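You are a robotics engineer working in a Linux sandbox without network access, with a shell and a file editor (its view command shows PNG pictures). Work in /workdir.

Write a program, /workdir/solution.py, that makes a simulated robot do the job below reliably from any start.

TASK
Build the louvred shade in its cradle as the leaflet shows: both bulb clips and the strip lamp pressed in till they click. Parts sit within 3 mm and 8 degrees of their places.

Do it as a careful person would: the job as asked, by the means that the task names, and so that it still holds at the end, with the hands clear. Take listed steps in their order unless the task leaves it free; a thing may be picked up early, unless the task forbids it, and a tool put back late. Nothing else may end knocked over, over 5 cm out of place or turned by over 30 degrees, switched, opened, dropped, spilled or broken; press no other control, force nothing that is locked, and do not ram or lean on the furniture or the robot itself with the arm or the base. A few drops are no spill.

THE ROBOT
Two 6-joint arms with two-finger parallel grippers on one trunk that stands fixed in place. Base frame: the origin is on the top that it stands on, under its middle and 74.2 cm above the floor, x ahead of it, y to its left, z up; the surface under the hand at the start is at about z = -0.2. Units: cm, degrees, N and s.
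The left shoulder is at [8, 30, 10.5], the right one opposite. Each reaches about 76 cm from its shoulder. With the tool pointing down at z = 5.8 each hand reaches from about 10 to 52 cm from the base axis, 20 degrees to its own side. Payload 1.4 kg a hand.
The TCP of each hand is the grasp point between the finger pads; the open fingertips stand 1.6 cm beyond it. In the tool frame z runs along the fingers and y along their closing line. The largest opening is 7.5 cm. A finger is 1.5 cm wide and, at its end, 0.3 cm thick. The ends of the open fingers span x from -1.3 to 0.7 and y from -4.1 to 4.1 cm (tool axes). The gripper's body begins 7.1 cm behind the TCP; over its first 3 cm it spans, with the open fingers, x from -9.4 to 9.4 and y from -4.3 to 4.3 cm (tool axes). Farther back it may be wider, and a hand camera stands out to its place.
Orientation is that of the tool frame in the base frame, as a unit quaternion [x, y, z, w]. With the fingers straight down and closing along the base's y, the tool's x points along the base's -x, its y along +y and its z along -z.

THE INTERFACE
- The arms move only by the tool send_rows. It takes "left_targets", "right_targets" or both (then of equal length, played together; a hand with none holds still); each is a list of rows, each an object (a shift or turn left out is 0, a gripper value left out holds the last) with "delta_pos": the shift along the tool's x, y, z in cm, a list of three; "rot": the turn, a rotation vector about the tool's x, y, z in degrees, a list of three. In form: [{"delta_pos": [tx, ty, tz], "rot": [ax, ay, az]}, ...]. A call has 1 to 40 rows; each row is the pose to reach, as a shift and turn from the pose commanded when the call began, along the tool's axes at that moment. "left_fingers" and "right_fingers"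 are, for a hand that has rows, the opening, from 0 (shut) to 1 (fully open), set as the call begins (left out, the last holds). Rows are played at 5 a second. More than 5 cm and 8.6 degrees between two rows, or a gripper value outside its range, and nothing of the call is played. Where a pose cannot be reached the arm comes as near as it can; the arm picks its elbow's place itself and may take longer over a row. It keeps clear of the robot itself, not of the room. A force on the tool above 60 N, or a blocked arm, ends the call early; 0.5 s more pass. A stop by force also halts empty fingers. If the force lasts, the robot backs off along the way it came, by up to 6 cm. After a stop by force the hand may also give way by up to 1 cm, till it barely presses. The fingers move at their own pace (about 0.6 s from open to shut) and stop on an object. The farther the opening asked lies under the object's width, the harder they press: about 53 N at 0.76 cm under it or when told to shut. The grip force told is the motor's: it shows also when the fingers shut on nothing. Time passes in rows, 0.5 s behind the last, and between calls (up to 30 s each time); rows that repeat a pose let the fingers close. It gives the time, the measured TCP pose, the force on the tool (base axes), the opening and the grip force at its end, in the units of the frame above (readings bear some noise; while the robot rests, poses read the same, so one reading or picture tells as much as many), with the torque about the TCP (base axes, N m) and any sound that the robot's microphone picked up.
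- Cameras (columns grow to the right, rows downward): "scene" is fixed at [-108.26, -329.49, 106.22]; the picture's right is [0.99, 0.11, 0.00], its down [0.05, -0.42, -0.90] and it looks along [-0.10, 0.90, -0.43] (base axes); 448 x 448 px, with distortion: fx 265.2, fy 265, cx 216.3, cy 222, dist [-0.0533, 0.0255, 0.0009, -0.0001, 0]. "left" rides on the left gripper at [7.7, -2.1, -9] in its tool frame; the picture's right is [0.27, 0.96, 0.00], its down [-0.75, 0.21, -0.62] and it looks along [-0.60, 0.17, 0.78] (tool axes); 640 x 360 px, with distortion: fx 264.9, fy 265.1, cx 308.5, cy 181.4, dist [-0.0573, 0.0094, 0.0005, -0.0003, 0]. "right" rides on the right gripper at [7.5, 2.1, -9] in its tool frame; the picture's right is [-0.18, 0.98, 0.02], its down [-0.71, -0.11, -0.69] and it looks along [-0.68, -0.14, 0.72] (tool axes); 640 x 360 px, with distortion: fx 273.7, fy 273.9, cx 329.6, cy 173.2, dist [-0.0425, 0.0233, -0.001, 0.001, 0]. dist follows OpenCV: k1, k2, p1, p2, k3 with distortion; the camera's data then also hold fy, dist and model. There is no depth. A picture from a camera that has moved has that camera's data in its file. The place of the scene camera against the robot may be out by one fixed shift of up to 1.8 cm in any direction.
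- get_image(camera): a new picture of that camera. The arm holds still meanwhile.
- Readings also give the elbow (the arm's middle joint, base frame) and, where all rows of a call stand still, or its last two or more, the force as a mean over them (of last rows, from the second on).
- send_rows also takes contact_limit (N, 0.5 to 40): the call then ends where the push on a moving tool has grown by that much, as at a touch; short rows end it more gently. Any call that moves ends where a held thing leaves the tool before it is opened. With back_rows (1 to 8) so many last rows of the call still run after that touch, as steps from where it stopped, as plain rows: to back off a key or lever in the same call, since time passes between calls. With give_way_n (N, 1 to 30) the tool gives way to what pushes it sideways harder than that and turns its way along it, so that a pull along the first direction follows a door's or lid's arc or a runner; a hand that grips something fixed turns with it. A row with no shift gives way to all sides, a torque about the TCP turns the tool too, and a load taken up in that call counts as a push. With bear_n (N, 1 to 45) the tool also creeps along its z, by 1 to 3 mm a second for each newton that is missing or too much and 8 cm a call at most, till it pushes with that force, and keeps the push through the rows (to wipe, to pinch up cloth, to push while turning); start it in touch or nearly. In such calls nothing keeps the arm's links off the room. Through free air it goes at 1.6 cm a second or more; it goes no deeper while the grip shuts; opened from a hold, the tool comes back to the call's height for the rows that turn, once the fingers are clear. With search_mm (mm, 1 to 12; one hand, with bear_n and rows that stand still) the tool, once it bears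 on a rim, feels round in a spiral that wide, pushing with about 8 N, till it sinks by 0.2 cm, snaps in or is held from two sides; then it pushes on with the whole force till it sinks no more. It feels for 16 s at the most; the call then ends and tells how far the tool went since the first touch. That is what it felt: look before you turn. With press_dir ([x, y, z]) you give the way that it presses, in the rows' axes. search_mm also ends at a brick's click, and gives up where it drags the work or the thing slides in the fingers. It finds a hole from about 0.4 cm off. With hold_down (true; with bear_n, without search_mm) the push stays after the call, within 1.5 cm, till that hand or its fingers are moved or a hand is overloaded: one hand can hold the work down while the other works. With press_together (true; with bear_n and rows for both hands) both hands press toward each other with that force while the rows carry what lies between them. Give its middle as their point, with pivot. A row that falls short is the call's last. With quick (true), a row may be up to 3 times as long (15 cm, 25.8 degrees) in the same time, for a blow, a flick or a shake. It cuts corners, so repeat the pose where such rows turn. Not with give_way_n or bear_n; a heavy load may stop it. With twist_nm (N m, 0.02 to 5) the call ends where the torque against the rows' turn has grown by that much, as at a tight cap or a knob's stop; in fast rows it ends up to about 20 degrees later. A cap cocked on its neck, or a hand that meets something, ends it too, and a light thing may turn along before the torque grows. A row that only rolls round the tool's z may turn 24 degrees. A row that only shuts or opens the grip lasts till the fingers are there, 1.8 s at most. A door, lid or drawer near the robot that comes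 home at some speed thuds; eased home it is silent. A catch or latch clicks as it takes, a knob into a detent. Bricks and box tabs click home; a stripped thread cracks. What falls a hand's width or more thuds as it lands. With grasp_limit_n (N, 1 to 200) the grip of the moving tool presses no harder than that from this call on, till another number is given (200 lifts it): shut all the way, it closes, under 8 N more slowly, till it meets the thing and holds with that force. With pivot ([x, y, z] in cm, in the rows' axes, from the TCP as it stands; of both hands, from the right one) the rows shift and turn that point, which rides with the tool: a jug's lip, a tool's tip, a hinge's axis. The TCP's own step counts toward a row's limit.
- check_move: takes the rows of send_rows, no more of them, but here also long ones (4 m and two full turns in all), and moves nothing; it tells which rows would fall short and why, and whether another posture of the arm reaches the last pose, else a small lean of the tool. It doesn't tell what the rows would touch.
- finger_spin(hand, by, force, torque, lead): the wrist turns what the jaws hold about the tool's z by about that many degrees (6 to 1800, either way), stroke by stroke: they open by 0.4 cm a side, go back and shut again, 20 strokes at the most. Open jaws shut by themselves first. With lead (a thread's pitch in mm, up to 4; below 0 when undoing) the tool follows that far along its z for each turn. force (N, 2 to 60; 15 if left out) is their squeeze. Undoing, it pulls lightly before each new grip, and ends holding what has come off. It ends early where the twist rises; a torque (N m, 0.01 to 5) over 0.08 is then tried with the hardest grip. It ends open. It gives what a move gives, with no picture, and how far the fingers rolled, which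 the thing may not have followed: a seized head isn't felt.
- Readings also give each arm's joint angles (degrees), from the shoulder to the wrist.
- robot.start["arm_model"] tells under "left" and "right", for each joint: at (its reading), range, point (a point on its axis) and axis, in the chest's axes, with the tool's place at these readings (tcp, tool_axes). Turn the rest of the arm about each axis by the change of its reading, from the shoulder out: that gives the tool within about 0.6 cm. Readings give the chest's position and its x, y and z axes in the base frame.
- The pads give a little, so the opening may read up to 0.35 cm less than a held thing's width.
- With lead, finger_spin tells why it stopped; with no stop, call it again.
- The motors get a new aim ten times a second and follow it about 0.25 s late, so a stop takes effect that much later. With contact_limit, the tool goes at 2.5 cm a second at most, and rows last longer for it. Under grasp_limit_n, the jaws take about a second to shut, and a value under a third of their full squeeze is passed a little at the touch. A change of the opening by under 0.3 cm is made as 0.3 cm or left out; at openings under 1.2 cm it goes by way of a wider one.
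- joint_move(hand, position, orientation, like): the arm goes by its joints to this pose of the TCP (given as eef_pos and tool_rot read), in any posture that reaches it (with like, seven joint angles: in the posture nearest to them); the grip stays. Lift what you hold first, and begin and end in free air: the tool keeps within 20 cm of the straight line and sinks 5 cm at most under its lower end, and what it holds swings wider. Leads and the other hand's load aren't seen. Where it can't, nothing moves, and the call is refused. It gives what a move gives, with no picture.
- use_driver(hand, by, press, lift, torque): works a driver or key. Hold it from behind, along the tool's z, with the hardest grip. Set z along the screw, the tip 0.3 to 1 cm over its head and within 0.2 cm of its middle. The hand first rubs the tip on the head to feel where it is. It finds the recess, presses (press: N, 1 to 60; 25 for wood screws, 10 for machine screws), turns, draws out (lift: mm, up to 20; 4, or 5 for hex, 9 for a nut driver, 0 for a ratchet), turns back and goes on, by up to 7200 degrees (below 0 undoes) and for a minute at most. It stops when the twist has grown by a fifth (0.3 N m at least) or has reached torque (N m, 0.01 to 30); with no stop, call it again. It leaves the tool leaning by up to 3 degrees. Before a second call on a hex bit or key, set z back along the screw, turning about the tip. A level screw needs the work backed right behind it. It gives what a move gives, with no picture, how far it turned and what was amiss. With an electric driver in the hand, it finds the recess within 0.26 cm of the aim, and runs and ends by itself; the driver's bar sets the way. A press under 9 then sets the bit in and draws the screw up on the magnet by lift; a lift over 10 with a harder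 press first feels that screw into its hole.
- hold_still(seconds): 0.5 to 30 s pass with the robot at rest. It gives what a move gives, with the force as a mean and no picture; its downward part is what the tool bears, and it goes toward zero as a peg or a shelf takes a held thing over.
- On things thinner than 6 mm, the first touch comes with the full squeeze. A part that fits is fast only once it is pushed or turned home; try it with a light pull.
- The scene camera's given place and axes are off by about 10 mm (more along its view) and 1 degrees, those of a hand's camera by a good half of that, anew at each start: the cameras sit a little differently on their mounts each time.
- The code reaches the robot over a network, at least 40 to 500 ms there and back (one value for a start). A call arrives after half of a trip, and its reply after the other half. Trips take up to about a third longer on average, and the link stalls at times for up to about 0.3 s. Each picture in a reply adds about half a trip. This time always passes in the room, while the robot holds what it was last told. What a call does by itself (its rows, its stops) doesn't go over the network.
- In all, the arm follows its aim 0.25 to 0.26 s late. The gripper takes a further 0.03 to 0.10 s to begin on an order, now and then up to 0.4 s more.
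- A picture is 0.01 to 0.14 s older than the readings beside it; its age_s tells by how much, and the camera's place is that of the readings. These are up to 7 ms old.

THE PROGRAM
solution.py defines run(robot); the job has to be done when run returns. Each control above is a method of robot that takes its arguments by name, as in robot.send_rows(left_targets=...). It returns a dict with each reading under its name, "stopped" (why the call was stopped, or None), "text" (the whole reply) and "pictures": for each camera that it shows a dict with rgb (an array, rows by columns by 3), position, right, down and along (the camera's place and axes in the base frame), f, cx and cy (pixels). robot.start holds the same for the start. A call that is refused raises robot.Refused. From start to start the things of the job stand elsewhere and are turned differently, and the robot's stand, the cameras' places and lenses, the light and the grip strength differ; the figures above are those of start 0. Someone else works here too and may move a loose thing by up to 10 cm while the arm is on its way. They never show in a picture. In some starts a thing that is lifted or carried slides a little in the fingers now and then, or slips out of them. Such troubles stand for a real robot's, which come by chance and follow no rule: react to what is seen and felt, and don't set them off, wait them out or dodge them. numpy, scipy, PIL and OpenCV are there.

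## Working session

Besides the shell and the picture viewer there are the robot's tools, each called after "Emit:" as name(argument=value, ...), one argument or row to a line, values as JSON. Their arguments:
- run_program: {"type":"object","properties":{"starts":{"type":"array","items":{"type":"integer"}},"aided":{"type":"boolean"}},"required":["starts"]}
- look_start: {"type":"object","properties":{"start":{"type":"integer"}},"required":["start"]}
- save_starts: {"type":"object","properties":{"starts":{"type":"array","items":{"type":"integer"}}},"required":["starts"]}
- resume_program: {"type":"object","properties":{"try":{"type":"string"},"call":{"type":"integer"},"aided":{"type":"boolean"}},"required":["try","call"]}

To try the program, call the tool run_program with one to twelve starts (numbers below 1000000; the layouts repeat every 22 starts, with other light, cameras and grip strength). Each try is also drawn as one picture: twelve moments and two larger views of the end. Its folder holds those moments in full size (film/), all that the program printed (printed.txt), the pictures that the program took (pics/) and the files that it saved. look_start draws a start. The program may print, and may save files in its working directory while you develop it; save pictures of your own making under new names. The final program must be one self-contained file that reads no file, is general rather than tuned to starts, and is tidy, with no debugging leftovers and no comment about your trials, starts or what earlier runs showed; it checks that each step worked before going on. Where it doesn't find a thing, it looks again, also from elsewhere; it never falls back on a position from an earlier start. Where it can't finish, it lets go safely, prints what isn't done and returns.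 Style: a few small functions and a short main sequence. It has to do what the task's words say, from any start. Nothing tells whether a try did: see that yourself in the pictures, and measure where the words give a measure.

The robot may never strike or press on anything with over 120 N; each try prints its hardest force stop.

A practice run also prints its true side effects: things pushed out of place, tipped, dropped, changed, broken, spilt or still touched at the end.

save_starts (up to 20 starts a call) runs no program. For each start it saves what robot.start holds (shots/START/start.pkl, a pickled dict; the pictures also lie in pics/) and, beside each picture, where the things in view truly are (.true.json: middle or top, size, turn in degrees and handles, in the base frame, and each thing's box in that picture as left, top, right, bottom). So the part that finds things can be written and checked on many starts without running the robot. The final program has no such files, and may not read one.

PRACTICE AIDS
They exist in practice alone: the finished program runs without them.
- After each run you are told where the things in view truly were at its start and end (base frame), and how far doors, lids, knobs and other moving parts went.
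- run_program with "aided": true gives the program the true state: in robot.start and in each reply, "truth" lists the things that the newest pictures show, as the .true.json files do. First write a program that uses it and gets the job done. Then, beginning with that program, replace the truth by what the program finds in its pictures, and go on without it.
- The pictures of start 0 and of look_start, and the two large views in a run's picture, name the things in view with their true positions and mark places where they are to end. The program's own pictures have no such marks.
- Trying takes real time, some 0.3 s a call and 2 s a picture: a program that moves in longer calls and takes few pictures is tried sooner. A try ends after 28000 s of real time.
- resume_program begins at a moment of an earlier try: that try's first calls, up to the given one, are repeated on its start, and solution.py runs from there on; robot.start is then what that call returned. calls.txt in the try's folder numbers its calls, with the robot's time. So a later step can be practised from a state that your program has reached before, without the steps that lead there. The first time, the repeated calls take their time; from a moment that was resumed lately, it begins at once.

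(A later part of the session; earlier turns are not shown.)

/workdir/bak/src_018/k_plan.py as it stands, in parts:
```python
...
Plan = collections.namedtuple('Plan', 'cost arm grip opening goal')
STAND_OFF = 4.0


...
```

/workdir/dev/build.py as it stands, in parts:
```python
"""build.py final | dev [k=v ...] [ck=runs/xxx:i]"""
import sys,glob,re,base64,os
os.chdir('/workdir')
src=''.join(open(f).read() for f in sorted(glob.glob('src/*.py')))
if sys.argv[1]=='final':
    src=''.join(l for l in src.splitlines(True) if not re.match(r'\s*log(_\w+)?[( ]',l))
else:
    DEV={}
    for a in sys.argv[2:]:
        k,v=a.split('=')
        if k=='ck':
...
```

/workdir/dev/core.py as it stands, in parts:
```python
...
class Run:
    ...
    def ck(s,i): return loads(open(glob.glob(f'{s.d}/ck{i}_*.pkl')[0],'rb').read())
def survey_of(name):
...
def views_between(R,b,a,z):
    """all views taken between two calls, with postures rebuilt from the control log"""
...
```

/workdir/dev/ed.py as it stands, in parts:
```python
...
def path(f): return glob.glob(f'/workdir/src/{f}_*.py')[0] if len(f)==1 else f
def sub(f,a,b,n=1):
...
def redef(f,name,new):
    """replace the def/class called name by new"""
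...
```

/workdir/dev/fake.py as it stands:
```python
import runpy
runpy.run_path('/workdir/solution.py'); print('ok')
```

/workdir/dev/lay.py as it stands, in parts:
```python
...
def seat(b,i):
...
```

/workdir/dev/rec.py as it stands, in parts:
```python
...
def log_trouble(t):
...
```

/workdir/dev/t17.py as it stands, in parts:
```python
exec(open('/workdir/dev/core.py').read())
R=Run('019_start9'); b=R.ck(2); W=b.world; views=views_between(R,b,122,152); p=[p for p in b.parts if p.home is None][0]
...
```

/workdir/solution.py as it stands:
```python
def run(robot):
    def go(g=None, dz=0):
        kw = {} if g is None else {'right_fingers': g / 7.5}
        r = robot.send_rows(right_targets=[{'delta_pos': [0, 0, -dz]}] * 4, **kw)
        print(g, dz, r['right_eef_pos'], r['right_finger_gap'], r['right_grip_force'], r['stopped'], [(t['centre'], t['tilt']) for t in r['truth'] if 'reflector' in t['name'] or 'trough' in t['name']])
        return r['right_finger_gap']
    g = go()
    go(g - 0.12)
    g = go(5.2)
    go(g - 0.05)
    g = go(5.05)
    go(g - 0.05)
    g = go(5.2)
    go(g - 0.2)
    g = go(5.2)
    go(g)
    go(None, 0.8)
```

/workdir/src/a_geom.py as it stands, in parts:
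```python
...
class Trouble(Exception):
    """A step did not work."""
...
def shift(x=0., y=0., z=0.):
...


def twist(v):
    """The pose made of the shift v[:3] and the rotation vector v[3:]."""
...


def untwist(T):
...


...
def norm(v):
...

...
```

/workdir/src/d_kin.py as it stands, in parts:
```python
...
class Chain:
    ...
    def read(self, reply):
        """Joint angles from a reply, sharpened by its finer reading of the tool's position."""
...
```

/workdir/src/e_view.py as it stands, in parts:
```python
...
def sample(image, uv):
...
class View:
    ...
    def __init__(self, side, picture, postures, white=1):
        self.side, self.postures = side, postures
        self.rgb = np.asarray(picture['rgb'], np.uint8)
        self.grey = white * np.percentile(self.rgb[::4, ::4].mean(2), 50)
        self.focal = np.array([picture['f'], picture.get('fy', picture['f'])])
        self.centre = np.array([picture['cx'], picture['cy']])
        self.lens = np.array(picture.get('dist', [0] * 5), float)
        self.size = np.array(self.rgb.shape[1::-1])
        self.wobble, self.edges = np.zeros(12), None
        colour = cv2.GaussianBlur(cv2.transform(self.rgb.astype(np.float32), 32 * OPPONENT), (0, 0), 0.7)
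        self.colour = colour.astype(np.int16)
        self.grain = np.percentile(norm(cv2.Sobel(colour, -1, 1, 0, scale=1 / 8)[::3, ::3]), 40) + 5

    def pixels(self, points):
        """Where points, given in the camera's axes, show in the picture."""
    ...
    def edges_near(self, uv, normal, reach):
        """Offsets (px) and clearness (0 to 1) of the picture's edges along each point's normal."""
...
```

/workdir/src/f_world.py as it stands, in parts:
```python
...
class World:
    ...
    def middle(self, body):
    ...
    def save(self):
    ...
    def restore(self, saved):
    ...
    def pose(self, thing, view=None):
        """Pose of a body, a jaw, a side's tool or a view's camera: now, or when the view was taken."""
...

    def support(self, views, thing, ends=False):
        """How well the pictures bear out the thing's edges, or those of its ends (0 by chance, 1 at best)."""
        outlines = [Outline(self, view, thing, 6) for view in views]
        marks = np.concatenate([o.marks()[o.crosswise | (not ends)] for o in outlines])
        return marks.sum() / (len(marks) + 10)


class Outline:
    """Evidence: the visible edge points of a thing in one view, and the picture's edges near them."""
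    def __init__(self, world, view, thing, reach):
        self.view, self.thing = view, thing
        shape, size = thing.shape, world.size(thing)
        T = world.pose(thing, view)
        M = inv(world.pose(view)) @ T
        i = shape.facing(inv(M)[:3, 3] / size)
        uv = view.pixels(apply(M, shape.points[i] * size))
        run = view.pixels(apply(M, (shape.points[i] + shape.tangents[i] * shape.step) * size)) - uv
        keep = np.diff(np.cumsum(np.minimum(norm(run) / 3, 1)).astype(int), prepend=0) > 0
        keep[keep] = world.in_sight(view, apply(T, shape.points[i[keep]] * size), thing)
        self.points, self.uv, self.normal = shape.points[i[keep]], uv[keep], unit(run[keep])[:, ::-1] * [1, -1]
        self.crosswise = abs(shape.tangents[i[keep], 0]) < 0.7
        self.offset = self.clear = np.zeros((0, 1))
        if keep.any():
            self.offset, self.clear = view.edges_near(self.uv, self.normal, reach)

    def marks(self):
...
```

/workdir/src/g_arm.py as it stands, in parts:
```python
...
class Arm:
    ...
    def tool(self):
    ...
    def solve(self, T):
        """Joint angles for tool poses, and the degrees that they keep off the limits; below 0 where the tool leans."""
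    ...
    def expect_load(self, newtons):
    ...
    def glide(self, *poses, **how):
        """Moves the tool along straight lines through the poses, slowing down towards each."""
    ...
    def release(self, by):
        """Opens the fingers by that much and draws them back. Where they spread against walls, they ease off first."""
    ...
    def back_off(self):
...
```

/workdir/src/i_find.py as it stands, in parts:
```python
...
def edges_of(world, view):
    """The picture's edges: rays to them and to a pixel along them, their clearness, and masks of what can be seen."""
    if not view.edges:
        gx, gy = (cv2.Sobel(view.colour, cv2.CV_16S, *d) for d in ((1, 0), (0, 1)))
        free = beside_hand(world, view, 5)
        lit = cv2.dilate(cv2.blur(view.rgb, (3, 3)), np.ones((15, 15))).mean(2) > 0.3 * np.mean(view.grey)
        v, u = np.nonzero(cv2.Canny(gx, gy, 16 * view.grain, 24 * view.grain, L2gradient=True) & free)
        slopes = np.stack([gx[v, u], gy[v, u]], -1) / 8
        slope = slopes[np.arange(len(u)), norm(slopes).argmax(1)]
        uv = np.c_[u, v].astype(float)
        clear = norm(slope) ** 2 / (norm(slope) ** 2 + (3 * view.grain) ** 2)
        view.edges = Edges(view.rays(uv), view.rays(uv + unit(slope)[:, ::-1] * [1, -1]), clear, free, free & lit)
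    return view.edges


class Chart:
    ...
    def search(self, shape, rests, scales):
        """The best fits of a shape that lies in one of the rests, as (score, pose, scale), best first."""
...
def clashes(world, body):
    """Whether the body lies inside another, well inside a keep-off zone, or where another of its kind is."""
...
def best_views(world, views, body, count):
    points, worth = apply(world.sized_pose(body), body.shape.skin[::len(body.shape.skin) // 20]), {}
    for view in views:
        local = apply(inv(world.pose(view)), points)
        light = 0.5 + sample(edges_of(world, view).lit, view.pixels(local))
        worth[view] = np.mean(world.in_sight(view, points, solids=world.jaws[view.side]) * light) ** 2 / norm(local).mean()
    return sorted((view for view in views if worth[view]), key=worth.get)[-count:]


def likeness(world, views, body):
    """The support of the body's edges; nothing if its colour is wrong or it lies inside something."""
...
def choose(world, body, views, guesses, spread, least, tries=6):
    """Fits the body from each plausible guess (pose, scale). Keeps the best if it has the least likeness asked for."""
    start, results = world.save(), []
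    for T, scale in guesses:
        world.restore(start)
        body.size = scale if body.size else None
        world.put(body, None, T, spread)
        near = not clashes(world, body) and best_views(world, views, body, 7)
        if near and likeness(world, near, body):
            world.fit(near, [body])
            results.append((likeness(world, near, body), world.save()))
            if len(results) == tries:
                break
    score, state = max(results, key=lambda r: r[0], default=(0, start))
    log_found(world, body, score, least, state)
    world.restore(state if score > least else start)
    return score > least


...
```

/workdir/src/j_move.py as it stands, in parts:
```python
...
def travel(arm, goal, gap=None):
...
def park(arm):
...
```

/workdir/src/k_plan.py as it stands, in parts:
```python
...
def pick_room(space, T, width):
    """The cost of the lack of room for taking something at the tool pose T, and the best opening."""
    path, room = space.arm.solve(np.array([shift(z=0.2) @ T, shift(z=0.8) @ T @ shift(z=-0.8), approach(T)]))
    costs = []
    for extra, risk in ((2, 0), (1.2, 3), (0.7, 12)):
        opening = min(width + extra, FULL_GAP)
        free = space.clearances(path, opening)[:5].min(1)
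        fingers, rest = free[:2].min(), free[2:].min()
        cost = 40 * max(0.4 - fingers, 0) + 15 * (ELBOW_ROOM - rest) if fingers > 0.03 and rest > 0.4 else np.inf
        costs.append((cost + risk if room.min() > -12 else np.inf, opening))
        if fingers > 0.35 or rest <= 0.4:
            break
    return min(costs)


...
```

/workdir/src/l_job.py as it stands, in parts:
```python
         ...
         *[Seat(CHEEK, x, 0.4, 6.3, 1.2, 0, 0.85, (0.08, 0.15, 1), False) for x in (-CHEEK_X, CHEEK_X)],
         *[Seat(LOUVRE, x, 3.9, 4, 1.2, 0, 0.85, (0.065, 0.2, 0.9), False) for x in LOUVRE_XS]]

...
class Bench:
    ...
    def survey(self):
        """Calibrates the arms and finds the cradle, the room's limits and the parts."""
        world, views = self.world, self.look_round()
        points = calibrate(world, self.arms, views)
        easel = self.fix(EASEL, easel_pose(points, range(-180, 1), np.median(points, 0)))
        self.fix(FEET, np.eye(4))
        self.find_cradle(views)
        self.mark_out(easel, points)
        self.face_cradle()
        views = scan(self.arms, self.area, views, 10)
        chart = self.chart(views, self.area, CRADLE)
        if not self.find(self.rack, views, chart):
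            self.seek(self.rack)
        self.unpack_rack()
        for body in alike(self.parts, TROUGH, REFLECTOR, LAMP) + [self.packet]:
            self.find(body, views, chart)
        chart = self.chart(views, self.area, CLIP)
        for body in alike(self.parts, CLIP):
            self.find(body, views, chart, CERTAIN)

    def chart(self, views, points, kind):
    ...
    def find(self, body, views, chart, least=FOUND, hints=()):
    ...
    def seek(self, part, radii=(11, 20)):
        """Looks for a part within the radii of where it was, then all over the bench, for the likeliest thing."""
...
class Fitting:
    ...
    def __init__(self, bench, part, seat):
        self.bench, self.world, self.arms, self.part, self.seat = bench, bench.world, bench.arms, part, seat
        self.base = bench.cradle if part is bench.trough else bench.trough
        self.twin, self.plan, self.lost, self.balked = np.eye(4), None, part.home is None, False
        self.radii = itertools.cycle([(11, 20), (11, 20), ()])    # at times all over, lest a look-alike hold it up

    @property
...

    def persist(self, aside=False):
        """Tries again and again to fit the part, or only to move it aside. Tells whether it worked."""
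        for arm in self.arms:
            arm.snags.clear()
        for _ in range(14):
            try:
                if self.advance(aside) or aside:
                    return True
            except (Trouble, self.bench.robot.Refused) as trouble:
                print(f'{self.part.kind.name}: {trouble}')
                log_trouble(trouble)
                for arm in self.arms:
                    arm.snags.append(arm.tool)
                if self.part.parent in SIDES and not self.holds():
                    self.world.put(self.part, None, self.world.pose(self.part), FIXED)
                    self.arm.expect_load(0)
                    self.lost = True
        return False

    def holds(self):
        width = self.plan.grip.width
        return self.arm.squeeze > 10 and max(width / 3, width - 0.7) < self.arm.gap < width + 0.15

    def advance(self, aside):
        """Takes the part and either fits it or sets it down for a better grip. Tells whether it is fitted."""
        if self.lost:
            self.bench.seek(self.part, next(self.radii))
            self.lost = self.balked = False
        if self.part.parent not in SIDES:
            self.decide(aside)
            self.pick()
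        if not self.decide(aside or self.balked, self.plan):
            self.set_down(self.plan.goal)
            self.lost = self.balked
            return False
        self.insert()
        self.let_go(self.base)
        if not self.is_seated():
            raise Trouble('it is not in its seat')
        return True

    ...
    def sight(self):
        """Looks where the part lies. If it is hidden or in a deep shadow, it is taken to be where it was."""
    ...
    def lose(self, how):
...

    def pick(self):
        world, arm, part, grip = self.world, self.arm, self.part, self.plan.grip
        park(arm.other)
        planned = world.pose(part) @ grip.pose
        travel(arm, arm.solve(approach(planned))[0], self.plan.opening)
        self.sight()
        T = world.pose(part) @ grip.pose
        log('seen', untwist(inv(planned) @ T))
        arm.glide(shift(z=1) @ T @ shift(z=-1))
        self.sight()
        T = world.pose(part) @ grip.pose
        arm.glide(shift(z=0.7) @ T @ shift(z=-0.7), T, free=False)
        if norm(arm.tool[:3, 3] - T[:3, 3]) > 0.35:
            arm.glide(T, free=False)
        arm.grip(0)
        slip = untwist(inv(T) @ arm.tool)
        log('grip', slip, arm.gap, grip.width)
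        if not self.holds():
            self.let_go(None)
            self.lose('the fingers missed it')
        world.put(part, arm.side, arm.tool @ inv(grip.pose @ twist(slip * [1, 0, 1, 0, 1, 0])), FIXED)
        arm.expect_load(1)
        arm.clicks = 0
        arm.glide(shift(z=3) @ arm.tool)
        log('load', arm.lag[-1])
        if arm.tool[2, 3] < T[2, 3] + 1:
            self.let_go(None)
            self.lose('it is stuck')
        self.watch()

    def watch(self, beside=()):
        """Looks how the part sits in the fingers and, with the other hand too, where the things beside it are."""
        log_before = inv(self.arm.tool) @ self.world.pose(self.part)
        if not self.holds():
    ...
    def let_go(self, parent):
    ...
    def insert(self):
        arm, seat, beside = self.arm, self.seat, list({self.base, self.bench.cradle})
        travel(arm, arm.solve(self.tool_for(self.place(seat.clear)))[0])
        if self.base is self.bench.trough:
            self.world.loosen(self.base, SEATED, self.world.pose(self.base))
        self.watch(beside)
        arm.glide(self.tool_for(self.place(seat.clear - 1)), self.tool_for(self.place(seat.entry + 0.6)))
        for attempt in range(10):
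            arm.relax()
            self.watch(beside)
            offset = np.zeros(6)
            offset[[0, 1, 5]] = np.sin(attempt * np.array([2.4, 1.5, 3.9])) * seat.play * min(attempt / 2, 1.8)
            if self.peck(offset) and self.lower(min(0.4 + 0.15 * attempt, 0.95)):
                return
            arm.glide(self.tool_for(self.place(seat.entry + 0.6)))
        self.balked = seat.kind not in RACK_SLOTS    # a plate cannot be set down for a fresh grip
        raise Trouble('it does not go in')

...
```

View /workdir/pics/m.png

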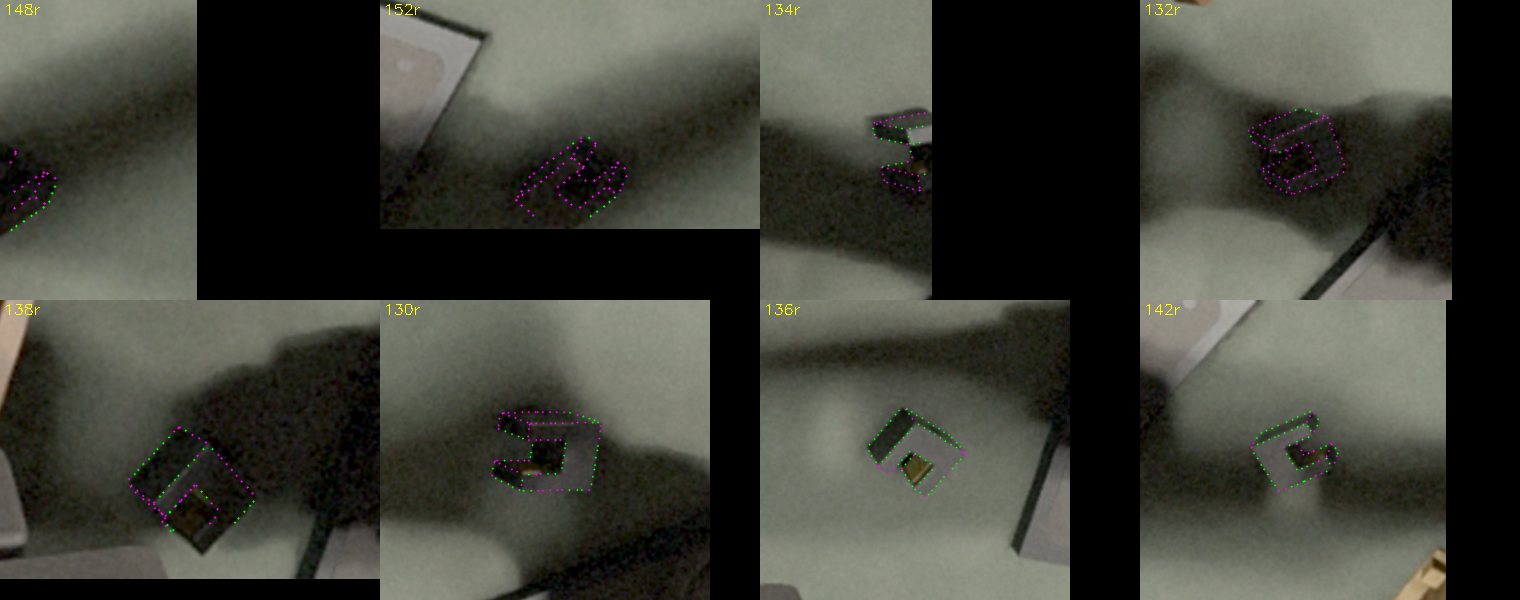

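```bash
cd /workdir && cat > dev/t18.py <<'EOF'
"""clips: true against phantoms, in the survey"""
import warnings; warnings.simplefilter('ignore')
exec(open('/workdir/dev/core.py').read())
for run in sys.argv[1:]:
    if ':' in run:
        run,a,z=run.split(':'); R=Run(run); b=R.ck(2); views=views_between(R,b,int(a),int(z)); th=survey_of(run)[3]
    else: R,b,views,th=survey_of(os.path.basename(run))
    W=b.world; W.fit(views,[b.cradle]); tr=[np.array(t['centre']) for t in th if 'clip' in t['name']]
    for p in b.parts[2:4]: p.home=None
    ch=b.chart(views,b.area,CLIP); G=ch.search(p.shape,p.kind.rests,[W.scale]); st=W.save(); k=0; res=[]
    for i,(sc,Tg,_) in enumerate(G):
        W.restore(st); W.put(p,None,Tg,LOOSE); m=W.middle(p); true=min([norm((m-t)[:2]) for t in tr]+[9])<2.3
        near=not clashes(W,p) and best_views(W,views,p,7)
        if near and likeness(W,near,p):
            k+=1; W.fit(near,[p]); res.append((likeness(W,near,p),k,true))
            if k==12: break
    print(run[-12:],*[f"{'T' if t else 'f'}{k}:{l:.2f}" for l,k,t in sorted(res)[::-1][:6]])
EOF
A="019_start9:122:152 018_start9 019_start9 019_start2 018_start2 017_start6 019_start4 018_start8 017_start14 019_start13 018_start10"; python dev/t18.py $A > /tmp/before.txt
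cat > /tmp/e5.py <<'EOF'
import sys; sys.path.insert(0,'dev')
from ed import *
redef('f','support','''
    def support(self, views, thing, ends=False):
        """How well the pictures bear out the thing's edges, or those of its ends (0 by chance, 1 at best)."""
        outlines = [Outline(self, view, thing, 6) for view in views]
        weights = np.concatenate([o.light * (o.crosswise | (not ends)) for o in outlines])
        return np.concatenate([o.marks() for o in outlines]) @ weights / (weights.sum() + 10)
''')
sub('f','''        self.offset = self.clear = np.zeros((0, 1))
        if keep.any():
            self.offset, self.clear = view.edges_near(self.uv, self.normal, reach)
''','''        self.offset, self.clear, self.light = np.zeros((0, 1)), np.zeros((0, 1)), np.zeros(0)
        if keep.any():
            self.offset, self.clear = view.edges_near(self.uv, self.normal, reach)
            self.light = sample(view.light, self.uv)
''')
sub('e',"        self.grey = white * np.percentile(self.rgb[::4, ::4].mean(2), 50)\n","""        self.grey = white * np.percentile(self.rgb[::4, ::4].mean(2), 50)
        brightest = cv2.dilate(cv2.blur(self.rgb, (3, 3)), np.ones((11, 11))).mean(2)
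        self.light = np.float32(np.clip(2.5 * brightest / np.mean(self.grey) - 0.5, 0.05, 1))    # low in deep shadow
""")
sub('i',"        lit = cv2.dilate(cv2.blur(view.rgb, (3, 3)), np.ones((15, 15))).mean(2) > 0.3 * np.mean(view.grey)\n","")
sub('i',"clear, free, free & lit)","clear, free, free * view.light)")
sub('i',"        light = 0.5 + sample(edges_of(world, view).lit, view.pixels(local))\n","        light = sample(view.light, view.pixels(local))\n")
EOF
python /tmp/e5.py; python dev/t18.py $A > /tmp/after.txt; paste -d'\n' /tmp/before.txt /tmp/after.txt
```

```text
019_start9 T1:0.55 f3:0.33 f7:0.30 f5:0.29 T2:0.29 f12:0.25
019_start9 T2:0.55 T1:0.44 f6:0.34 f3:0.33 f4:0.32 f11:0.21
018_start9 T2:0.54 f6:0.33 f11:0.33 f8:0.31 f7:0.29 f5:0.24
018_start9 T2:0.54 T4:0.42 f12:0.34 f7:0.33 f9:0.31 f8:0.29
019_start9 T1:0.53 f7:0.33 f9:0.32 f5:0.28 f4:0.25 f3:0.19
019_start9 T1:0.53 T4:0.43 f8:0.32 f10:0.32 f6:0.29 f5:0.25
019_start2 T1:0.55 f10:0.34 f11:0.34 f12:0.33 T2:0.32 T6:0.20
019_start2 T1:0.54 T2:0.51 f3:0.28 T7:0.25 T6:0.20 f5:0.20
018_start2 T1:0.56 f3:0.34 f8:0.32 T2:0.31 T5:0.21 f6:0.18
018_start2 T1:0.55 T2:0.48 f3:0.34 f8:0.32 f4:0.31 T5:0.21
017_start6 T1:0.48 T2:0.40 f4:0.19 T9:0.18 f5:0.17 f10:0.16
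017_start6 T1:0.48 T2:0.47 f12:0.31 f4:0.24 f5:0.19 T8:0.18
019_start4 T1:0.52 T2:0.48 f3:0.25 f7:0.22 f6:0.22 T10:0.21
019_start4 T1:0.51 T2:0.49 f3:0.25 f8:0.22 f7:0.22 T6:0.21
018_start8 T1:0.47 T2:0.39 f12:0.36 f8:0.31 f6:0.30 T11:0.20
018_start8 T1:0.54 T2:0.40 f10:0.31 f7:0.30 f9:0.22 T6:0.19
017_start14 T1:0.46 T2:0.44 f5:0.23 f6:0.21 f3:0.21 f12:0.20
017_start14 T2:0.45 T1:0.44 f7:0.26 f5:0.22 f6:0.22 f9:0.22
019_start13 T1:0.56 T2:0.41 T3:0.21 f5:0.20 f12:0.19 T4:0.16
019_start13 T1:0.56 T2:0.44 T10:0.22 T3:0.21 f7:0.20 T6:0.17
018_start10 T1:0.48 T4:0.33 f9:0.31 f12:0.27 f5:0.26 f10:0.24
018_start10 T1:0.48 T3:0.34 f10:0.30 f11:0.28 f9:0.28 f6:0.26
```

```bash
cd /workdir && cat > /tmp/e6.py <<'EOF'
import sys; sys.path.insert(0,'dev')
from ed import *
sub('i','''Keeps the best if it has the least likeness asked for."""''','''Keeps the best, and gives its likeness, if that exceeds least."""''')
sub('i',"    world.restore(state if score > least else start)\n    return score > least","    world.restore(state if score > least else start)\n    return score * (score > least)")
sub('l','''            self.find(body, views, chart, CERTAIN)''','''            if self.find(body, views, chart) < CERTAIN:
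                with contextlib.suppress(Trouble):
                    self.seek(body)''')
sub('l','''            offset = np.zeros(6)
            offset[[0, 1, 5]] = np.sin(attempt * np.array([2.4, 1.5, 3.9])) * seat.play * min(attempt / 2, 1.8)
''','''            offset = np.zeros(6)
            offset[[0, 1, 5]] = self.random.uniform(-1, 1, 3) * seat.play * min(attempt / 3, 1.8)
''')
sub('l',"        self.radii =","        self.random = np.random.default_rng(0)\n        self.radii =")
sub('l',"(0.065, 0.2, 0.9), False)","(0.065, 0.15, 0.9), False)")
sub('l','''                    self.arm.expect_load(0)
                    self.lost = True
        return False
''','''                    self.arm.expect_load(0)
                    self.lost = True
                for arm in self.arms:
                    if not arm.held and norm(arm.tool[:3, 3] - self.grip_point()) < 2.5:
                        arm.release(1)
        return False
''') if 0 else 0
redef('l','persist','''
    def persist(self, aside=False):
        """Tries again and again to fit the part, or only to move it aside. Tells whether it worked."""
        for arm in self.arms:
            arm.snags.clear()
        for _ in range(14):
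            try:
                if self.advance(aside) or aside:
                    return True
            except (Trouble, self.bench.robot.Refused) as trouble:
                print(f'{self.part.kind.name}: {trouble}')
                log_trouble(trouble)
                self.recover()
        return False

    def recover(self):
        """Notes where it went wrong, and gets a hand that has lost or missed the part clear of it."""
        for arm in self.arms:
            arm.snags.append(arm.tool)
        if self.part.parent in SIDES and not self.holds():
            self.let_go(None)
            self.lost = True
''')
redef('l','pick','''
    def pick(self):
        world, arm, part, grip = self.world, self.arm, self.part, self.plan.grip
        park(arm.other)
        log_planned = world.pose(part) @ grip.pose
        travel(arm, arm.solve(approach(world.pose(part) @ grip.pose))[0], self.plan.opening)
        self.sight()
        log('seen', untwist(inv(log_planned) @ world.pose(part) @ grip.pose))
        arm.glide(approach(world.pose(part) @ grip.pose, 2))
        self.sight()
        T = world.pose(part) @ grip.pose
        try:
            arm.glide(approach(T, 1.4), T, free=False)
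            if norm(arm.tool[:3, 3] - T[:3, 3]) > 0.35:
                arm.glide(T, free=False)
            arm.grip(0)
        except Trouble:
            arm.back_off()
            raise
        slip = untwist(inv(T) @ arm.tool)
        log('grip', slip, arm.gap, grip.width)
        world.put(part, arm.side, arm.tool @ inv(grip.pose @ twist(slip * [1, 0, 1, 0, 1, 0])), FIXED)
        if not self.holds():
            raise Trouble('the fingers missed it')
        arm.expect_load(1)
        arm.clicks = 0
        arm.glide(shift(z=3) @ arm.tool)
        log('load', arm.lag[-1])
        if arm.tool[2, 3] < T[2, 3] + 1:
            self.let_go(None)
            self.lose('it is stuck')
        self.watch()
''')
sub('g',"STAND_OFF = 4.0\n","")
redef('g','approach','''
def approach(T, distance=4.):
    """The tool pose, above and behind T, from which the hand looks at a grip and goes in."""
    return shift(z=distance / 2) @ T @ shift(z=-distance / 2)
''')
EOF
python /tmp/e6.py; grep -n STAND_OFF src/*.py; sed -n 1,14p src/k_plan.py
```

```text
# ---------------------------------------------------------------- choosing grips

Plan = collections.namedtuple('Plan', 'cost arm grip opening goal')


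def strain(arm, tools, rise, least):
    """The cost of holding the tool at poses, with the least room for the joints, and of lifting it by rise."""
    room, above = arm.solve(np.array([tools, shift(z=rise) @ tools]))[1]
    cost = 150 / np.maximum(np.minimum(room, above + 10), 6) + 3 * np.maximum(6 - room, 0) - np.minimum(above, 0)
    cost += sum(20 * np.exp(-np.sum(((tools - T) / [0.6, 0.6, 0.6, 7]) ** 2, (1, 2))) for T in arm.snags)
    return np.where((room > least) & (above > -9), cost, np.inf)


def pick_room(space, T, width):
```

```bash
cd /workdir && cat > /tmp/e7.py <<'EOF'
import sys; sys.path.insert(0,'dev')
from ed import *
sub('l','''        try:
            arm.glide(approach(T, 1.4)''','''        with contextlib.suppress(Trouble):
            arm.glide(approach(T, 1.4)''')
sub('l','''        except Trouble:
            arm.back_off()
            raise
''','')
sub('l',"        self.radii = itertools.cycle([(11, 20), (11, 20), ()])    # at times all over, lest a look-alike hold it up\n","")
sub('l',"        self.random = np.random.default_rng(0)\n","        self.random, self.searches = np.random.default_rng(0), 0\n")
sub('l',"            self.bench.seek(self.part, next(self.radii))\n","""            self.searches += 1    # every third goes all over the bench, lest a look-alike nearby hold the work up
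            self.bench.seek(self.part, (11, 20) if self.searches % 3 else ())
""")
EOF
python /tmp/e7.py; python dev/build.py dev troubles=7 && python dev/fake.py
```

```text
ok
```

Emit:
run_program(
  starts=[13,16,17,18,19,20],
  aided=true,
)

```text
start 13: the program ran to its end; ended at 657 s after 385 calls; force stops 0; side effects: none; picture: runs/021_start13/film.png
truly, at the start (base frame, cm): slotted trough middle [26.5, 30.2, 2.3], turned 94.0 degrees; brass louvre middle [35.2, -26.2, 1.3], turned 5.0 degrees; brass louvre middle [38.2, -25.9, 1.3], turned 5.0 degrees; brass louvre middle [41.0, -25.6, 1.3], turned 5.0 degrees; brass louvre middle [43.7, -25.4, 1.3], turned 5.0 degrees; brass louvre middle [46.7, -25.1, 1.3], turned 5.0 degrees; brass louvre middle [49.4, -24.8, 1.3], turned 5.0 degrees; walnut end cheek middle [52.4, -24.5, 3.1], turned 5.0 degrees; bulb clip middle [46.4, -13.0, 0.4], turned 122.0 degrees; strip lamp middle [47.9, 2.2, 1.7], turned -85.0 degrees; dimmer packet middle [27.6, -43.2, 5.0], turned -59.0 degrees; white spares box inner wall middle [40.4, -48.1, -0.3], turned to 0.0 degrees (shut 90.0, open 0.0); white spares box wall top middle [40.2, -50.7, -0.3], turned to 0.0 degrees (shut 90.0, open 0.0); white spares box front wall middle [40.0, -53.4, -0.3], turned to -0.0 degrees (shut 90.0, open 0.0); white spares box left front ear middle [53.0, -54.0, -0.3], turned to -0.0 degrees (shut 90.0, open 0.0); leaflet middle [61.6, 3.5, 12.8], turned -85.0 degrees
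truly, at the end (base frame, cm): slotted trough middle [36.6, -2.0, 3.4], turned 95.0 degrees; reflector strip middle [36.6, -2.0, 1.7], turned 95.0 degrees; brass louvre middle [35.2, -26.2, 1.3], turned 5.0 degrees; brass louvre middle [38.2, -25.9, 1.3], turned 5.0 degrees; brass louvre middle [41.0, -25.6, 1.3], turned 5.0 degrees; brass louvre middle [43.7, -25.4, 1.3], turned 5.0 degrees; brass louvre middle [46.7, -25.1, 1.3], turned 5.0 degrees; brass louvre middle [49.4, -24.8, 1.3], turned 5.0 degrees; walnut end cheek middle [32.4, -26.4, 3.1], turned 5.0 degrees; walnut end cheek middle [52.4, -24.5, 3.1], turned 5.0 degrees; bulb clip middle [37.6, -12.5, 2.6], turned 94.0 degrees; bulb clip middle [22.6, -11.9, 0.4], turned 116.0 degrees; strip lamp middle [47.9, 2.2, 1.7], turned -85.0 degrees; dimmer packet middle [27.6, -43.2, 5.0], turned -59.0 degrees; white spares box inner wall middle [40.4, -48.1, -0.3], turned to 0.0 degrees (shut 90.0, open 0.0); white spares box wall top middle [40.2, -50.7, -0.3], turned to 0.0 degrees (shut 90.0, open 0.0)
truly, parts that move: white spares box inner wall turns from 90 (shut) to 0 (open) degrees: 0 at the start, 0 to 0 on the way, 0 at the end; white spares box wall top turns from 90 (shut) to 0 (open) degrees: 0 at the start, 0 to 0 on the way, 0 at the end; white spares box front wall turns from 90 (shut) to 0 (open) degrees: -0 at the start, -0 to -0 on the way, -0 at the end; white spares box left front ear turns from 90 (shut) to 0 (open) degrees: -0 at the start, -0 to -0 on the way, -0 at the end; white spares box right side turns from 90 (shut) to 0 (open) degrees: 0 at the start, 0 to 0 on the way, 0 at the end; white spares box right front ear turns from 90 (shut) to 0 (open) degrees: -0 at the start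, -0 to -0 on the way, -0 at the end
Stopped, because the clip would not go in.
Not fitted: clip, lamp, cheek, cheek, louvre, louvre, louvre, louvre, louvre, louvre

start 16: the program ran to its end; ended at 2489 s after 1316 calls; force stops 0; side effects: tr cheek0 is still touched; picture: runs/021_start16/film.png
truly, at the start (base frame, cm): slotted trough middle [30.2, 26.2, 2.1], turned 71.0 degrees; reflector strip middle [18.7, -5.9, 0.0], turned -47.0 degrees; brass louvre middle [34.4, -29.2, 1.2], turned 2.0 degrees; brass louvre middle [37.4, -29.1, 1.2], turned 2.0 degrees; brass louvre middle [40.4, -29.0, 1.2], turned 2.0 degrees; brass louvre middle [43.2, -28.8, 1.2], turned 2.0 degrees; brass louvre middle [46.3, -28.7, 1.2], turned 2.0 degrees; brass louvre middle [49.1, -28.6, 1.2], turned 2.0 degrees; walnut end cheek middle [31.3, -27.8, 3.0], turned 3.0 degrees; walnut end cheek middle [52.1, -28.5, 3.0], turned 2.0 degrees; strip lamp middle [48.7, -1.6, 1.5], turned -88.0 degrees; dimmer packet middle [36.1, -43.8, 0.7], turned -42.0 degrees; white spares box inner wall middle [32.9, -53.9, -0.5], turned to 0.0 degrees (shut 90.0, open 0.0); white spares box wall top middle [33.0, -56.5, -0.5], turned to 0.0 degrees (shut 90.0, open 0.0); white spares box left front ear middle [46.1, -58.6, -0.5], turned to -0.0 degrees (shut 90.0, open 0.0); white spares box front wall middle [33.1, -59.2, -0.5], turned to -0.0 degrees (shut 90.0, open 0.0)
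truly, at the end (base frame, cm): slotted trough middle [37.4, -5.0, 3.8], turned -87.0 degrees; reflector strip middle [37.9, -4.9, 2.1], turned -87.0 degrees; brass louvre middle [37.4, -29.1, 1.2], turned 2.0 degrees; brass louvre middle [40.4, -29.0, 1.2], turned 2.0 degrees; brass louvre middle [43.2, -28.8, 1.2], turned 2.0 degrees; brass louvre middle [46.3, -28.7, 1.2], turned 2.0 degrees; brass louvre middle [49.1, -28.6, 1.2], turned 2.0 degrees; walnut end cheek middle [35.5, 8.2, 6.7], turned 91.0 degrees; walnut end cheek middle [52.1, -28.5, 3.0], turned 2.0 degrees; bulb clip middle [38.3, -15.8, 3.0], turned 93.0 degrees; bulb clip middle [37.1, 5.9, 3.0], turned -86.0 degrees; strip lamp middle [37.5, -5.0, 3.5], turned -87.0 degrees; leaflet middle [62.4, 0.3, 12.6], turned -87.0 degrees
truly, parts that move: white spares box inner wall turns from 90 (shut) to 0 (open) degrees: 0 at the start, 0 to 0 on the way, 0 at the end; white spares box wall top turns from 90 (shut) to 0 (open) degrees: 0 at the start, 0 to 0 on the way, 0 at the end; white spares box left front ear turns from 90 (shut) to 0 (open) degrees: -0 at the start, -0 to -0 on the way, -0 at the end; white spares box front wall turns from 90 (shut) to 0 (open) degrees: -0 at the start, -0 to -0 on the way, -0 at the end; white spares box right side turns from 90 (shut) to 0 (open) degrees: 0 at the start, 0 to 0 on the way, 0 at the end; white spares box right front ear turns from 90 (shut) to 0 (open) degrees: -0 at the start, -0 to -0 on the way, -0 at the end; white spares box left side turns from 90 (shut) to 0 (open) degrees: 0 at the start, 0 to 0 on the way, 0 at the end; white spares box back wall turns from 90 (shut) to 0 (open) degrees: -0 at the start, -0 to -0 on the way,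 -0 at the end
cheek: the trough is not in its place
cheek: it does not go in
cheek: it does not go in
cheek: the trough is not in its place
cheek: it does not go in
cheek: the trough is not in its place
cheek: it does not go in
cheek: it does not go in
too many troubles

start 17: the program ran to its end; ended at 1165 s after 553 calls; force stops 0; side effects: none; picture: runs/021_start17/film.png
truly, at the start (base frame, cm): slotted trough middle [40.1, 29.0, 2.3], turned 68.0 degrees; brass louvre middle [33.0, -30.0, 1.3], turned 0.0 degrees; brass louvre middle [36.4, -30.1, 1.3], turned 0.0 degrees; brass louvre middle [39.5, -30.1, 1.3], turned 0.0 degrees; brass louvre middle [42.5, -30.1, 1.3], turned 0.0 degrees; brass louvre middle [45.8, -30.1, 1.3], turned 0.0 degrees; brass louvre middle [48.8, -30.1, 1.3], turned 0.0 degrees; walnut end cheek middle [30.0, -30.0, 3.2], turned 0.0 degrees; walnut end cheek middle [52.0, -30.1, 3.2], turned 0.0 degrees; bulb clip middle [46.6, -20.0, 0.3], turned 123.0 degrees; strip lamp middle [49.2, -3.1, 1.7], turned -90.0 degrees; dimmer packet middle [33.8, -43.9, 0.7], turned -136.0 degrees; white spares box left front ear middle [42.6, -56.5, -0.5], turned to -0.0 degrees (shut 90.0, open 0.0); white spares box inner wall middle [28.6, -55.6, -0.5], turned to 0.0 degrees (shut 90.0, open 0.0); white spares box wall top middle [29.5, -58.1, -0.5], turned to 0.0 degrees (shut 90.0, open 0.0); leaflet middle [63.0, -3.1, 12.6], turned -90.0 degrees
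truly, at the end (base frame, cm): slotted trough middle [37.6, -6.0, 3.5], turned -91.0 degrees; brass louvre middle [37.5, -11.0, 6.2], turned 89.0 degrees; brass louvre middle [37.5, -7.7, 6.2], turned 89.0 degrees; brass louvre middle [37.5, -4.3, 6.2], turned 89.0 degrees; brass louvre middle [37.4, -14.4, 6.2], turned 90.0 degrees; brass louvre middle [37.6, -1.0, 6.2], turned 89.0 degrees; brass louvre middle [37.6, 2.3, 6.2], turned 89.0 degrees; walnut end cheek middle [37.7, 7.7, 4.5], turned 89.0 degrees; walnut end cheek middle [37.4, -19.8, 4.5], turned 89.0 degrees; strip lamp middle [37.6, -6.0, 3.2], turned -91.0 degrees; dimmer packet middle [33.8, -43.9, 0.7], turned -136.0 degrees; white spares box inner wall middle [28.6, -55.6, -0.5], turned to 0.0 degrees (shut 90.0, open 0.0); white spares box wall top middle [29.5, -58.1, -0.5], turned to 0.0 degrees (shut 90.0, open 0.0); white spares box front wall middle [30.3, -60.7, -0.5], turned to -0.0 degrees (shut 90.0, open 0.0); white spares box left front ear middle [42.6, -56.5, -0.5], turned to -0.0 degrees (shut 90.0, open 0.0); white spares box middle [33.0, -69.3, -0.5], turned -162.0 degrees
truly, parts that move: white spares box left front ear turns from 90 (shut) to 0 (open) degrees: -0 at the start, -0 to -0 on the way, -0 at the end; white spares box inner wall turns from 90 (shut) to 0 (open) degrees: 0 at the start, 0 to 0 on the way, 0 at the end; white spares box wall top turns from 90 (shut) to 0 (open) degrees: 0 at the start, 0 to 0 on the way, 0 at the end; white spares box front wall turns from 90 (shut) to 0 (open) degrees: -0 at the start, -0 to -0 on the way, -0 at the end; white spares box right side turns from 90 (shut) to 0 (open) degrees: 0 at the start, 0 to 0 on the way,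 0 at the end; white spares box left side turns from 90 (shut) to 0 (open) degrees: 0 at the start, 0 to 0 on the way, 0 at the end; white spares box back wall turns from 90 (shut) to 0 (open) degrees: -0 at the start, -0 to -0 on the way, -0 at the end
clip: the fingers missed it
The shade is built.

start 18: the program ran to its end; ended at 1044 s after 557 calls; force stops 0; side effects: none; picture: runs/021_start18/film.png
truly, at the start (base frame, cm): slotted trough middle [33.0, 18.6, 2.3], turned -5.0 degrees; reflector strip middle [18.5, -6.7, 0.2], turned 68.0 degrees; brass louvre middle [32.5, -31.6, 1.3], turned -3.0 degrees; brass louvre middle [35.7, -31.8, 1.3], turned -3.0 degrees; brass louvre middle [38.7, -31.9, 1.3], turned -3.0 degrees; brass louvre middle [41.6, -32.1, 1.3], turned -3.0 degrees; brass louvre middle [44.8, -32.3, 1.3], turned -3.0 degrees; brass louvre middle [47.6, -32.5, 1.3], turned -3.0 degrees; walnut end cheek middle [29.5, -31.4, 3.2], turned -3.0 degrees; walnut end cheek middle [50.7, -32.7, 3.2], turned -3.0 degrees; bulb clip middle [40.2, -42.1, 0.4], turned 43.0 degrees; strip lamp middle [49.6, -5.6, 1.7], turned -93.0 degrees; dimmer packet middle [31.3, -47.2, 0.9], turned -52.0 degrees; leaflet middle [62.5, -5.7, 12.7], turned -93.0 degrees; white spares box inner wall middle [39.8, -62.9, -0.4], turned to 0.0 degrees (shut 90.0, open 0.0); white spares box front wall middle [36.4, -67.0, -0.4], turned to -0.0 degrees (shut 90.0, open 0.0)
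truly, at the end (base frame, cm): slotted trough middle [38.0, -7.9, 3.5], turned -93.0 degrees; brass louvre middle [37.6, -12.7, 6.1], turned 87.0 degrees; brass louvre middle [37.8, -9.5, 6.1], turned 87.0 degrees; brass louvre middle [37.5, -15.9, 6.1], turned 87.0 degrees; brass louvre middle [38.5, 0.2, 6.1], turned 87.0 degrees; brass louvre middle [38.2, -3.1, 6.1], turned 87.0 degrees; brass louvre middle [38.1, -6.3, 6.1], turned 87.0 degrees; walnut end cheek middle [38.8, 5.3, 4.4], turned -93.0 degrees; walnut end cheek middle [37.2, -21.1, 4.4], turned 87.0 degrees; strip lamp middle [38.0, -7.9, 3.2], turned -93.0 degrees; dimmer packet middle [31.3, -47.2, 0.9], turned -52.0 degrees; white spares box right front ear middle [26.5, -58.5, -0.4], turned to -0.0 degrees (shut 90.0, open 0.0); white spares box right side middle [20.6, -65.7, -0.4], turned to 0.0 degrees (shut 90.0, open 0.0); white spares box inner wall middle [39.8, -62.9, -0.4], turned to 0.0 degrees (shut 90.0, open 0.0); white spares box wall top middle [38.1, -64.9, -0.4], turned to 0.0 degrees (shut 90.0, open 0.0); white spares box front wall middle [36.4, -67.0, -0.4], turned to -0.0 degrees (shut 90.0, open 0.0)
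truly, parts that move: white spares box inner wall turns from 90 (shut) to 0 (open) degrees: 0 at the start, 0 to 0 on the way, 0 at the end; white spares box front wall turns from 90 (shut) to 0 (open) degrees: -0 at the start, -0 to -0 on the way, -0 at the end; white spares box right side turns from 90 (shut) to 0 (open) degrees: 0 at the start, 0 to 0 on the way, 0 at the end; white spares box right front ear turns from 90 (shut) to 0 (open) degrees: -0 at the start, -0 to -0 on the way, -0 at the end; white spares box left side turns from 90 (shut) to 0 (open) degrees: 0 at the start, 0 to 0 on the way, 0 at the end; white spares box wall top turns from 90 (shut) to 0 (open) degrees: 0 at the start, 0 to 0 on the way, 0 at the end
The shade is built.

start 19: the program ran to its end; ended at 1317 s after 563 calls; force stops 0; side effects: tr louvre2 is still touched; picture: runs/021_start19/film.png
truly, at the start (base frame, cm): slotted trough middle [29.9, 22.5, 2.0], turned 2.0 degrees; brass louvre middle [35.8, -28.4, 1.1], turned 3.0 degrees; brass louvre middle [38.9, -28.2, 1.1], turned 3.0 degrees; brass louvre middle [42.0, -28.1, 1.1], turned 3.0 degrees; brass louvre middle [44.8, -28.0, 1.1], turned 3.0 degrees; brass louvre middle [48.0, -27.8, 1.1], turned 3.0 degrees; brass louvre middle [50.9, -27.7, 1.1], turned 3.0 degrees; walnut end cheek middle [32.8, -28.5, 2.9], turned 3.0 degrees; walnut end cheek middle [54.0, -27.6, 2.9], turned 3.0 degrees; bulb clip middle [49.5, -17.8, 0.1], turned 158.0 degrees; strip lamp middle [50.3, -0.7, 1.5], turned -87.0 degrees; dimmer packet middle [34.8, -42.6, 0.6], turned 25.0 degrees; white spares box inner wall middle [34.5, -55.4, -0.6], turned to 0.0 degrees (shut 90.0, open 0.0); white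 spares box wall top middle [34.4, -58.0, -0.6], turned to 0.0 degrees (shut 90.0, open 0.0); white spares box front wall middle [34.3, -60.7, -0.6], turned to -0.0 degrees (shut 90.0, open 0.0); white spares box left front ear middle [47.3, -60.9, -0.6], turned to -0.0 degrees (shut 90.0, open 0.0)
truly, at the end (base frame, cm): slotted trough middle [38.8, -4.3, 3.2], turned -87.0 degrees; reflector strip middle [38.9, -4.4, 1.4], turned 93.0 degrees; brass louvre middle [35.8, -28.4, 1.1], turned 3.0 degrees; brass louvre middle [38.9, -28.2, 1.1], turned 3.0 degrees; brass louvre middle [42.3, -43.2, 37.0], turned 126.0 degrees; brass louvre middle [44.8, -28.0, 1.1], turned 3.0 degrees; brass louvre middle [38.5, 3.7, 5.8], turned 93.0 degrees; brass louvre middle [38.6, 0.5, 5.8], turned 93.0 degrees; walnut end cheek middle [38.3, 8.9, 4.2], turned 92.0 degrees; walnut end cheek middle [39.4, -17.6, 4.2], turned 92.0 degrees; bulb clip middle [39.3, -15.4, 2.4], turned 92.0 degrees; strip lamp middle [38.8, -4.3, 2.9], turned -87.0 degrees; dimmer packet middle [34.8, -42.6, 0.6], turned 25.0 degrees; white spares box inner wall middle [34.5, -55.4, -0.6], turned to 0.0 degrees (shut 90.0, open 0.0); white spares box wall top middle [34.4, -58.0, -0.6], turned to 0.0 degrees (shut 90.0, open 0.0); white spares box front wall middle [34.3, -60.7, -0.6], turned to -0.0 degrees (shut 90.0, open 0.0)
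truly, parts that move: white spares box inner wall turns from 90 (shut) to 0 (open) degrees: 0 at the start, 0 to 0 on the way, 0 at the end; white spares box wall top turns from 90 (shut) to 0 (open) degrees: 0 at the start, 0 to 0 on the way, 0 at the end; white spares box front wall turns from 90 (shut) to 0 (open) degrees: -0 at the start, -0 to -0 on the way, -0 at the end; white spares box left front ear turns from 90 (shut) to 0 (open) degrees: -0 at the start, -0 to -0 on the way, -0 at the end; white spares box right side turns from 90 (shut) to 0 (open) degrees: 0 at the start, 0 to 0 on the way, 0 at the end; white spares box right front ear turns from 90 (shut) to 0 (open) degrees: -0 at the start, -0 to -0 on the way, -0 at the end; white spares box left side turns from 90 (shut) to 0 (open) degrees: 0 at the start, 0 to 0 on the way, 0 at the end
clip: there is no way to move it
louvre: it is not where it was
louvre: there is no way to move it
louvre: there is no way to move it
louvre: there is no way to move it
louvre: there is no way to move it
louvre: there is no way to move it
louvre: there is no way to move it
too many troubles

start 20: the program ran to its end; ended at 929 s after 519 calls; force stops 0; side effects: none; picture: runs/021_start20/film.png
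truly, at the start (base frame, cm): slotted trough middle [26.7, 56.7, 2.0], turned 20.0 degrees; reflector strip middle [18.3, 34.5, 0.0], turned -97.0 degrees; brass louvre middle [30.5, 10.2, 1.1], turned 7.0 degrees; brass louvre middle [33.5, 10.5, 1.1], turned 7.0 degrees; brass louvre middle [36.4, 10.9, 1.1], turned 7.0 degrees; brass louvre middle [39.1, 11.2, 1.1], turned 7.0 degrees; brass louvre middle [42.0, 11.5, 1.1], turned 7.0 degrees; brass louvre middle [44.8, 11.9, 1.1], turned 7.0 degrees; walnut end cheek middle [27.5, 11.0, 2.9], turned 3.0 degrees; walnut end cheek middle [47.8, 12.2, 2.9], turned 7.0 degrees; bulb clip middle [26.7, 0.0, 0.2], turned 141.0 degrees; bulb clip middle [23.4, 3.7, 0.2], turned -123.0 degrees; strip lamp middle [42.7, 38.8, 1.5], turned -83.0 degrees; white spares box front wall middle [34.0, -24.8, -0.5], turned to -0.0 degrees (shut 90.0, open 0.0); white spares box middle [33.8, -33.8, -0.5], turned 178.0 degrees; white spares box left front ear middle [47.0, -24.9, -0.5], turned to -0.0 degrees (shut 90.0, open 0.0)
truly, at the end (base frame, cm): slotted trough middle [31.4, 34.5, 3.2], turned -83.0 degrees; reflector strip middle [31.5, 34.4, 1.4], turned -83.0 degrees; brass louvre middle [32.3, 26.9, 5.6], turned 97.0 degrees; brass louvre middle [31.9, 29.9, 5.6], turned 97.0 degrees; brass louvre middle [31.6, 32.9, 5.6], turned 97.0 degrees; brass louvre middle [30.5, 42.1, 5.6], turned 96.0 degrees; brass louvre middle [31.2, 36.0, 5.6], turned 97.0 degrees; brass louvre middle [30.9, 39.0, 5.6], turned 97.0 degrees; walnut end cheek middle [32.9, 22.0, 4.0], turned 97.0 degrees; walnut end cheek middle [30.0, 47.0, 4.0], turned 97.0 degrees; bulb clip middle [32.7, 24.0, 2.3], turned -84.0 degrees;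 bulb clip middle [30.2, 45.0, 2.3], turned -83.0 degrees; strip lamp middle [31.4, 34.5, 2.8], turned -83.0 degrees; white spares box right side middle [20.7, -33.4, -0.5], turned to 0.0 degrees (shut 90.0, open 0.0); white spares box middle [33.8, -33.8, -0.5], turned 178.0 degrees; white spares box back wall middle [33.5, -42.8, -0.5], turned to -0.0 degrees (shut 90.0, open 0.0)
truly, parts that move: white spares box front wall turns from 90 (shut) to 0 (open) degrees: -0 at the start, -0 to -0 on the way, -0 at the end; white spares box left front ear turns from 90 (shut) to 0 (open) degrees: -0 at the start, -0 to -0 on the way, -0 at the end; white spares box right side turns from 90 (shut) to 0 (open) degrees: 0 at the start, 0 to 0 on the way, 0 at the end; white spares box right front ear turns from 90 (shut) to 0 (open) degrees: -0 at the start, -0 to -0 on the way, -0 at the end; white spares box right back ear turns from 90 (shut) to 0 (open) degrees: 0 at the start, 0 to 0 on the way, 0 at the end; white spares box wall top turns from 90 (shut) to 0 (open) degrees: 0 at the start, 0 to 0 on the way, 0 at the end; white spares box inner wall turns from 90 (shut) to 0 (open) degrees: 0 at the start, 0 to 0 on the way, 0 at the end; white spares box back wall turns from 90 (shut) to 0 (open) degrees: -0 at the start, -0 to -0 on the way, -0 at the end
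The shade is built.
```

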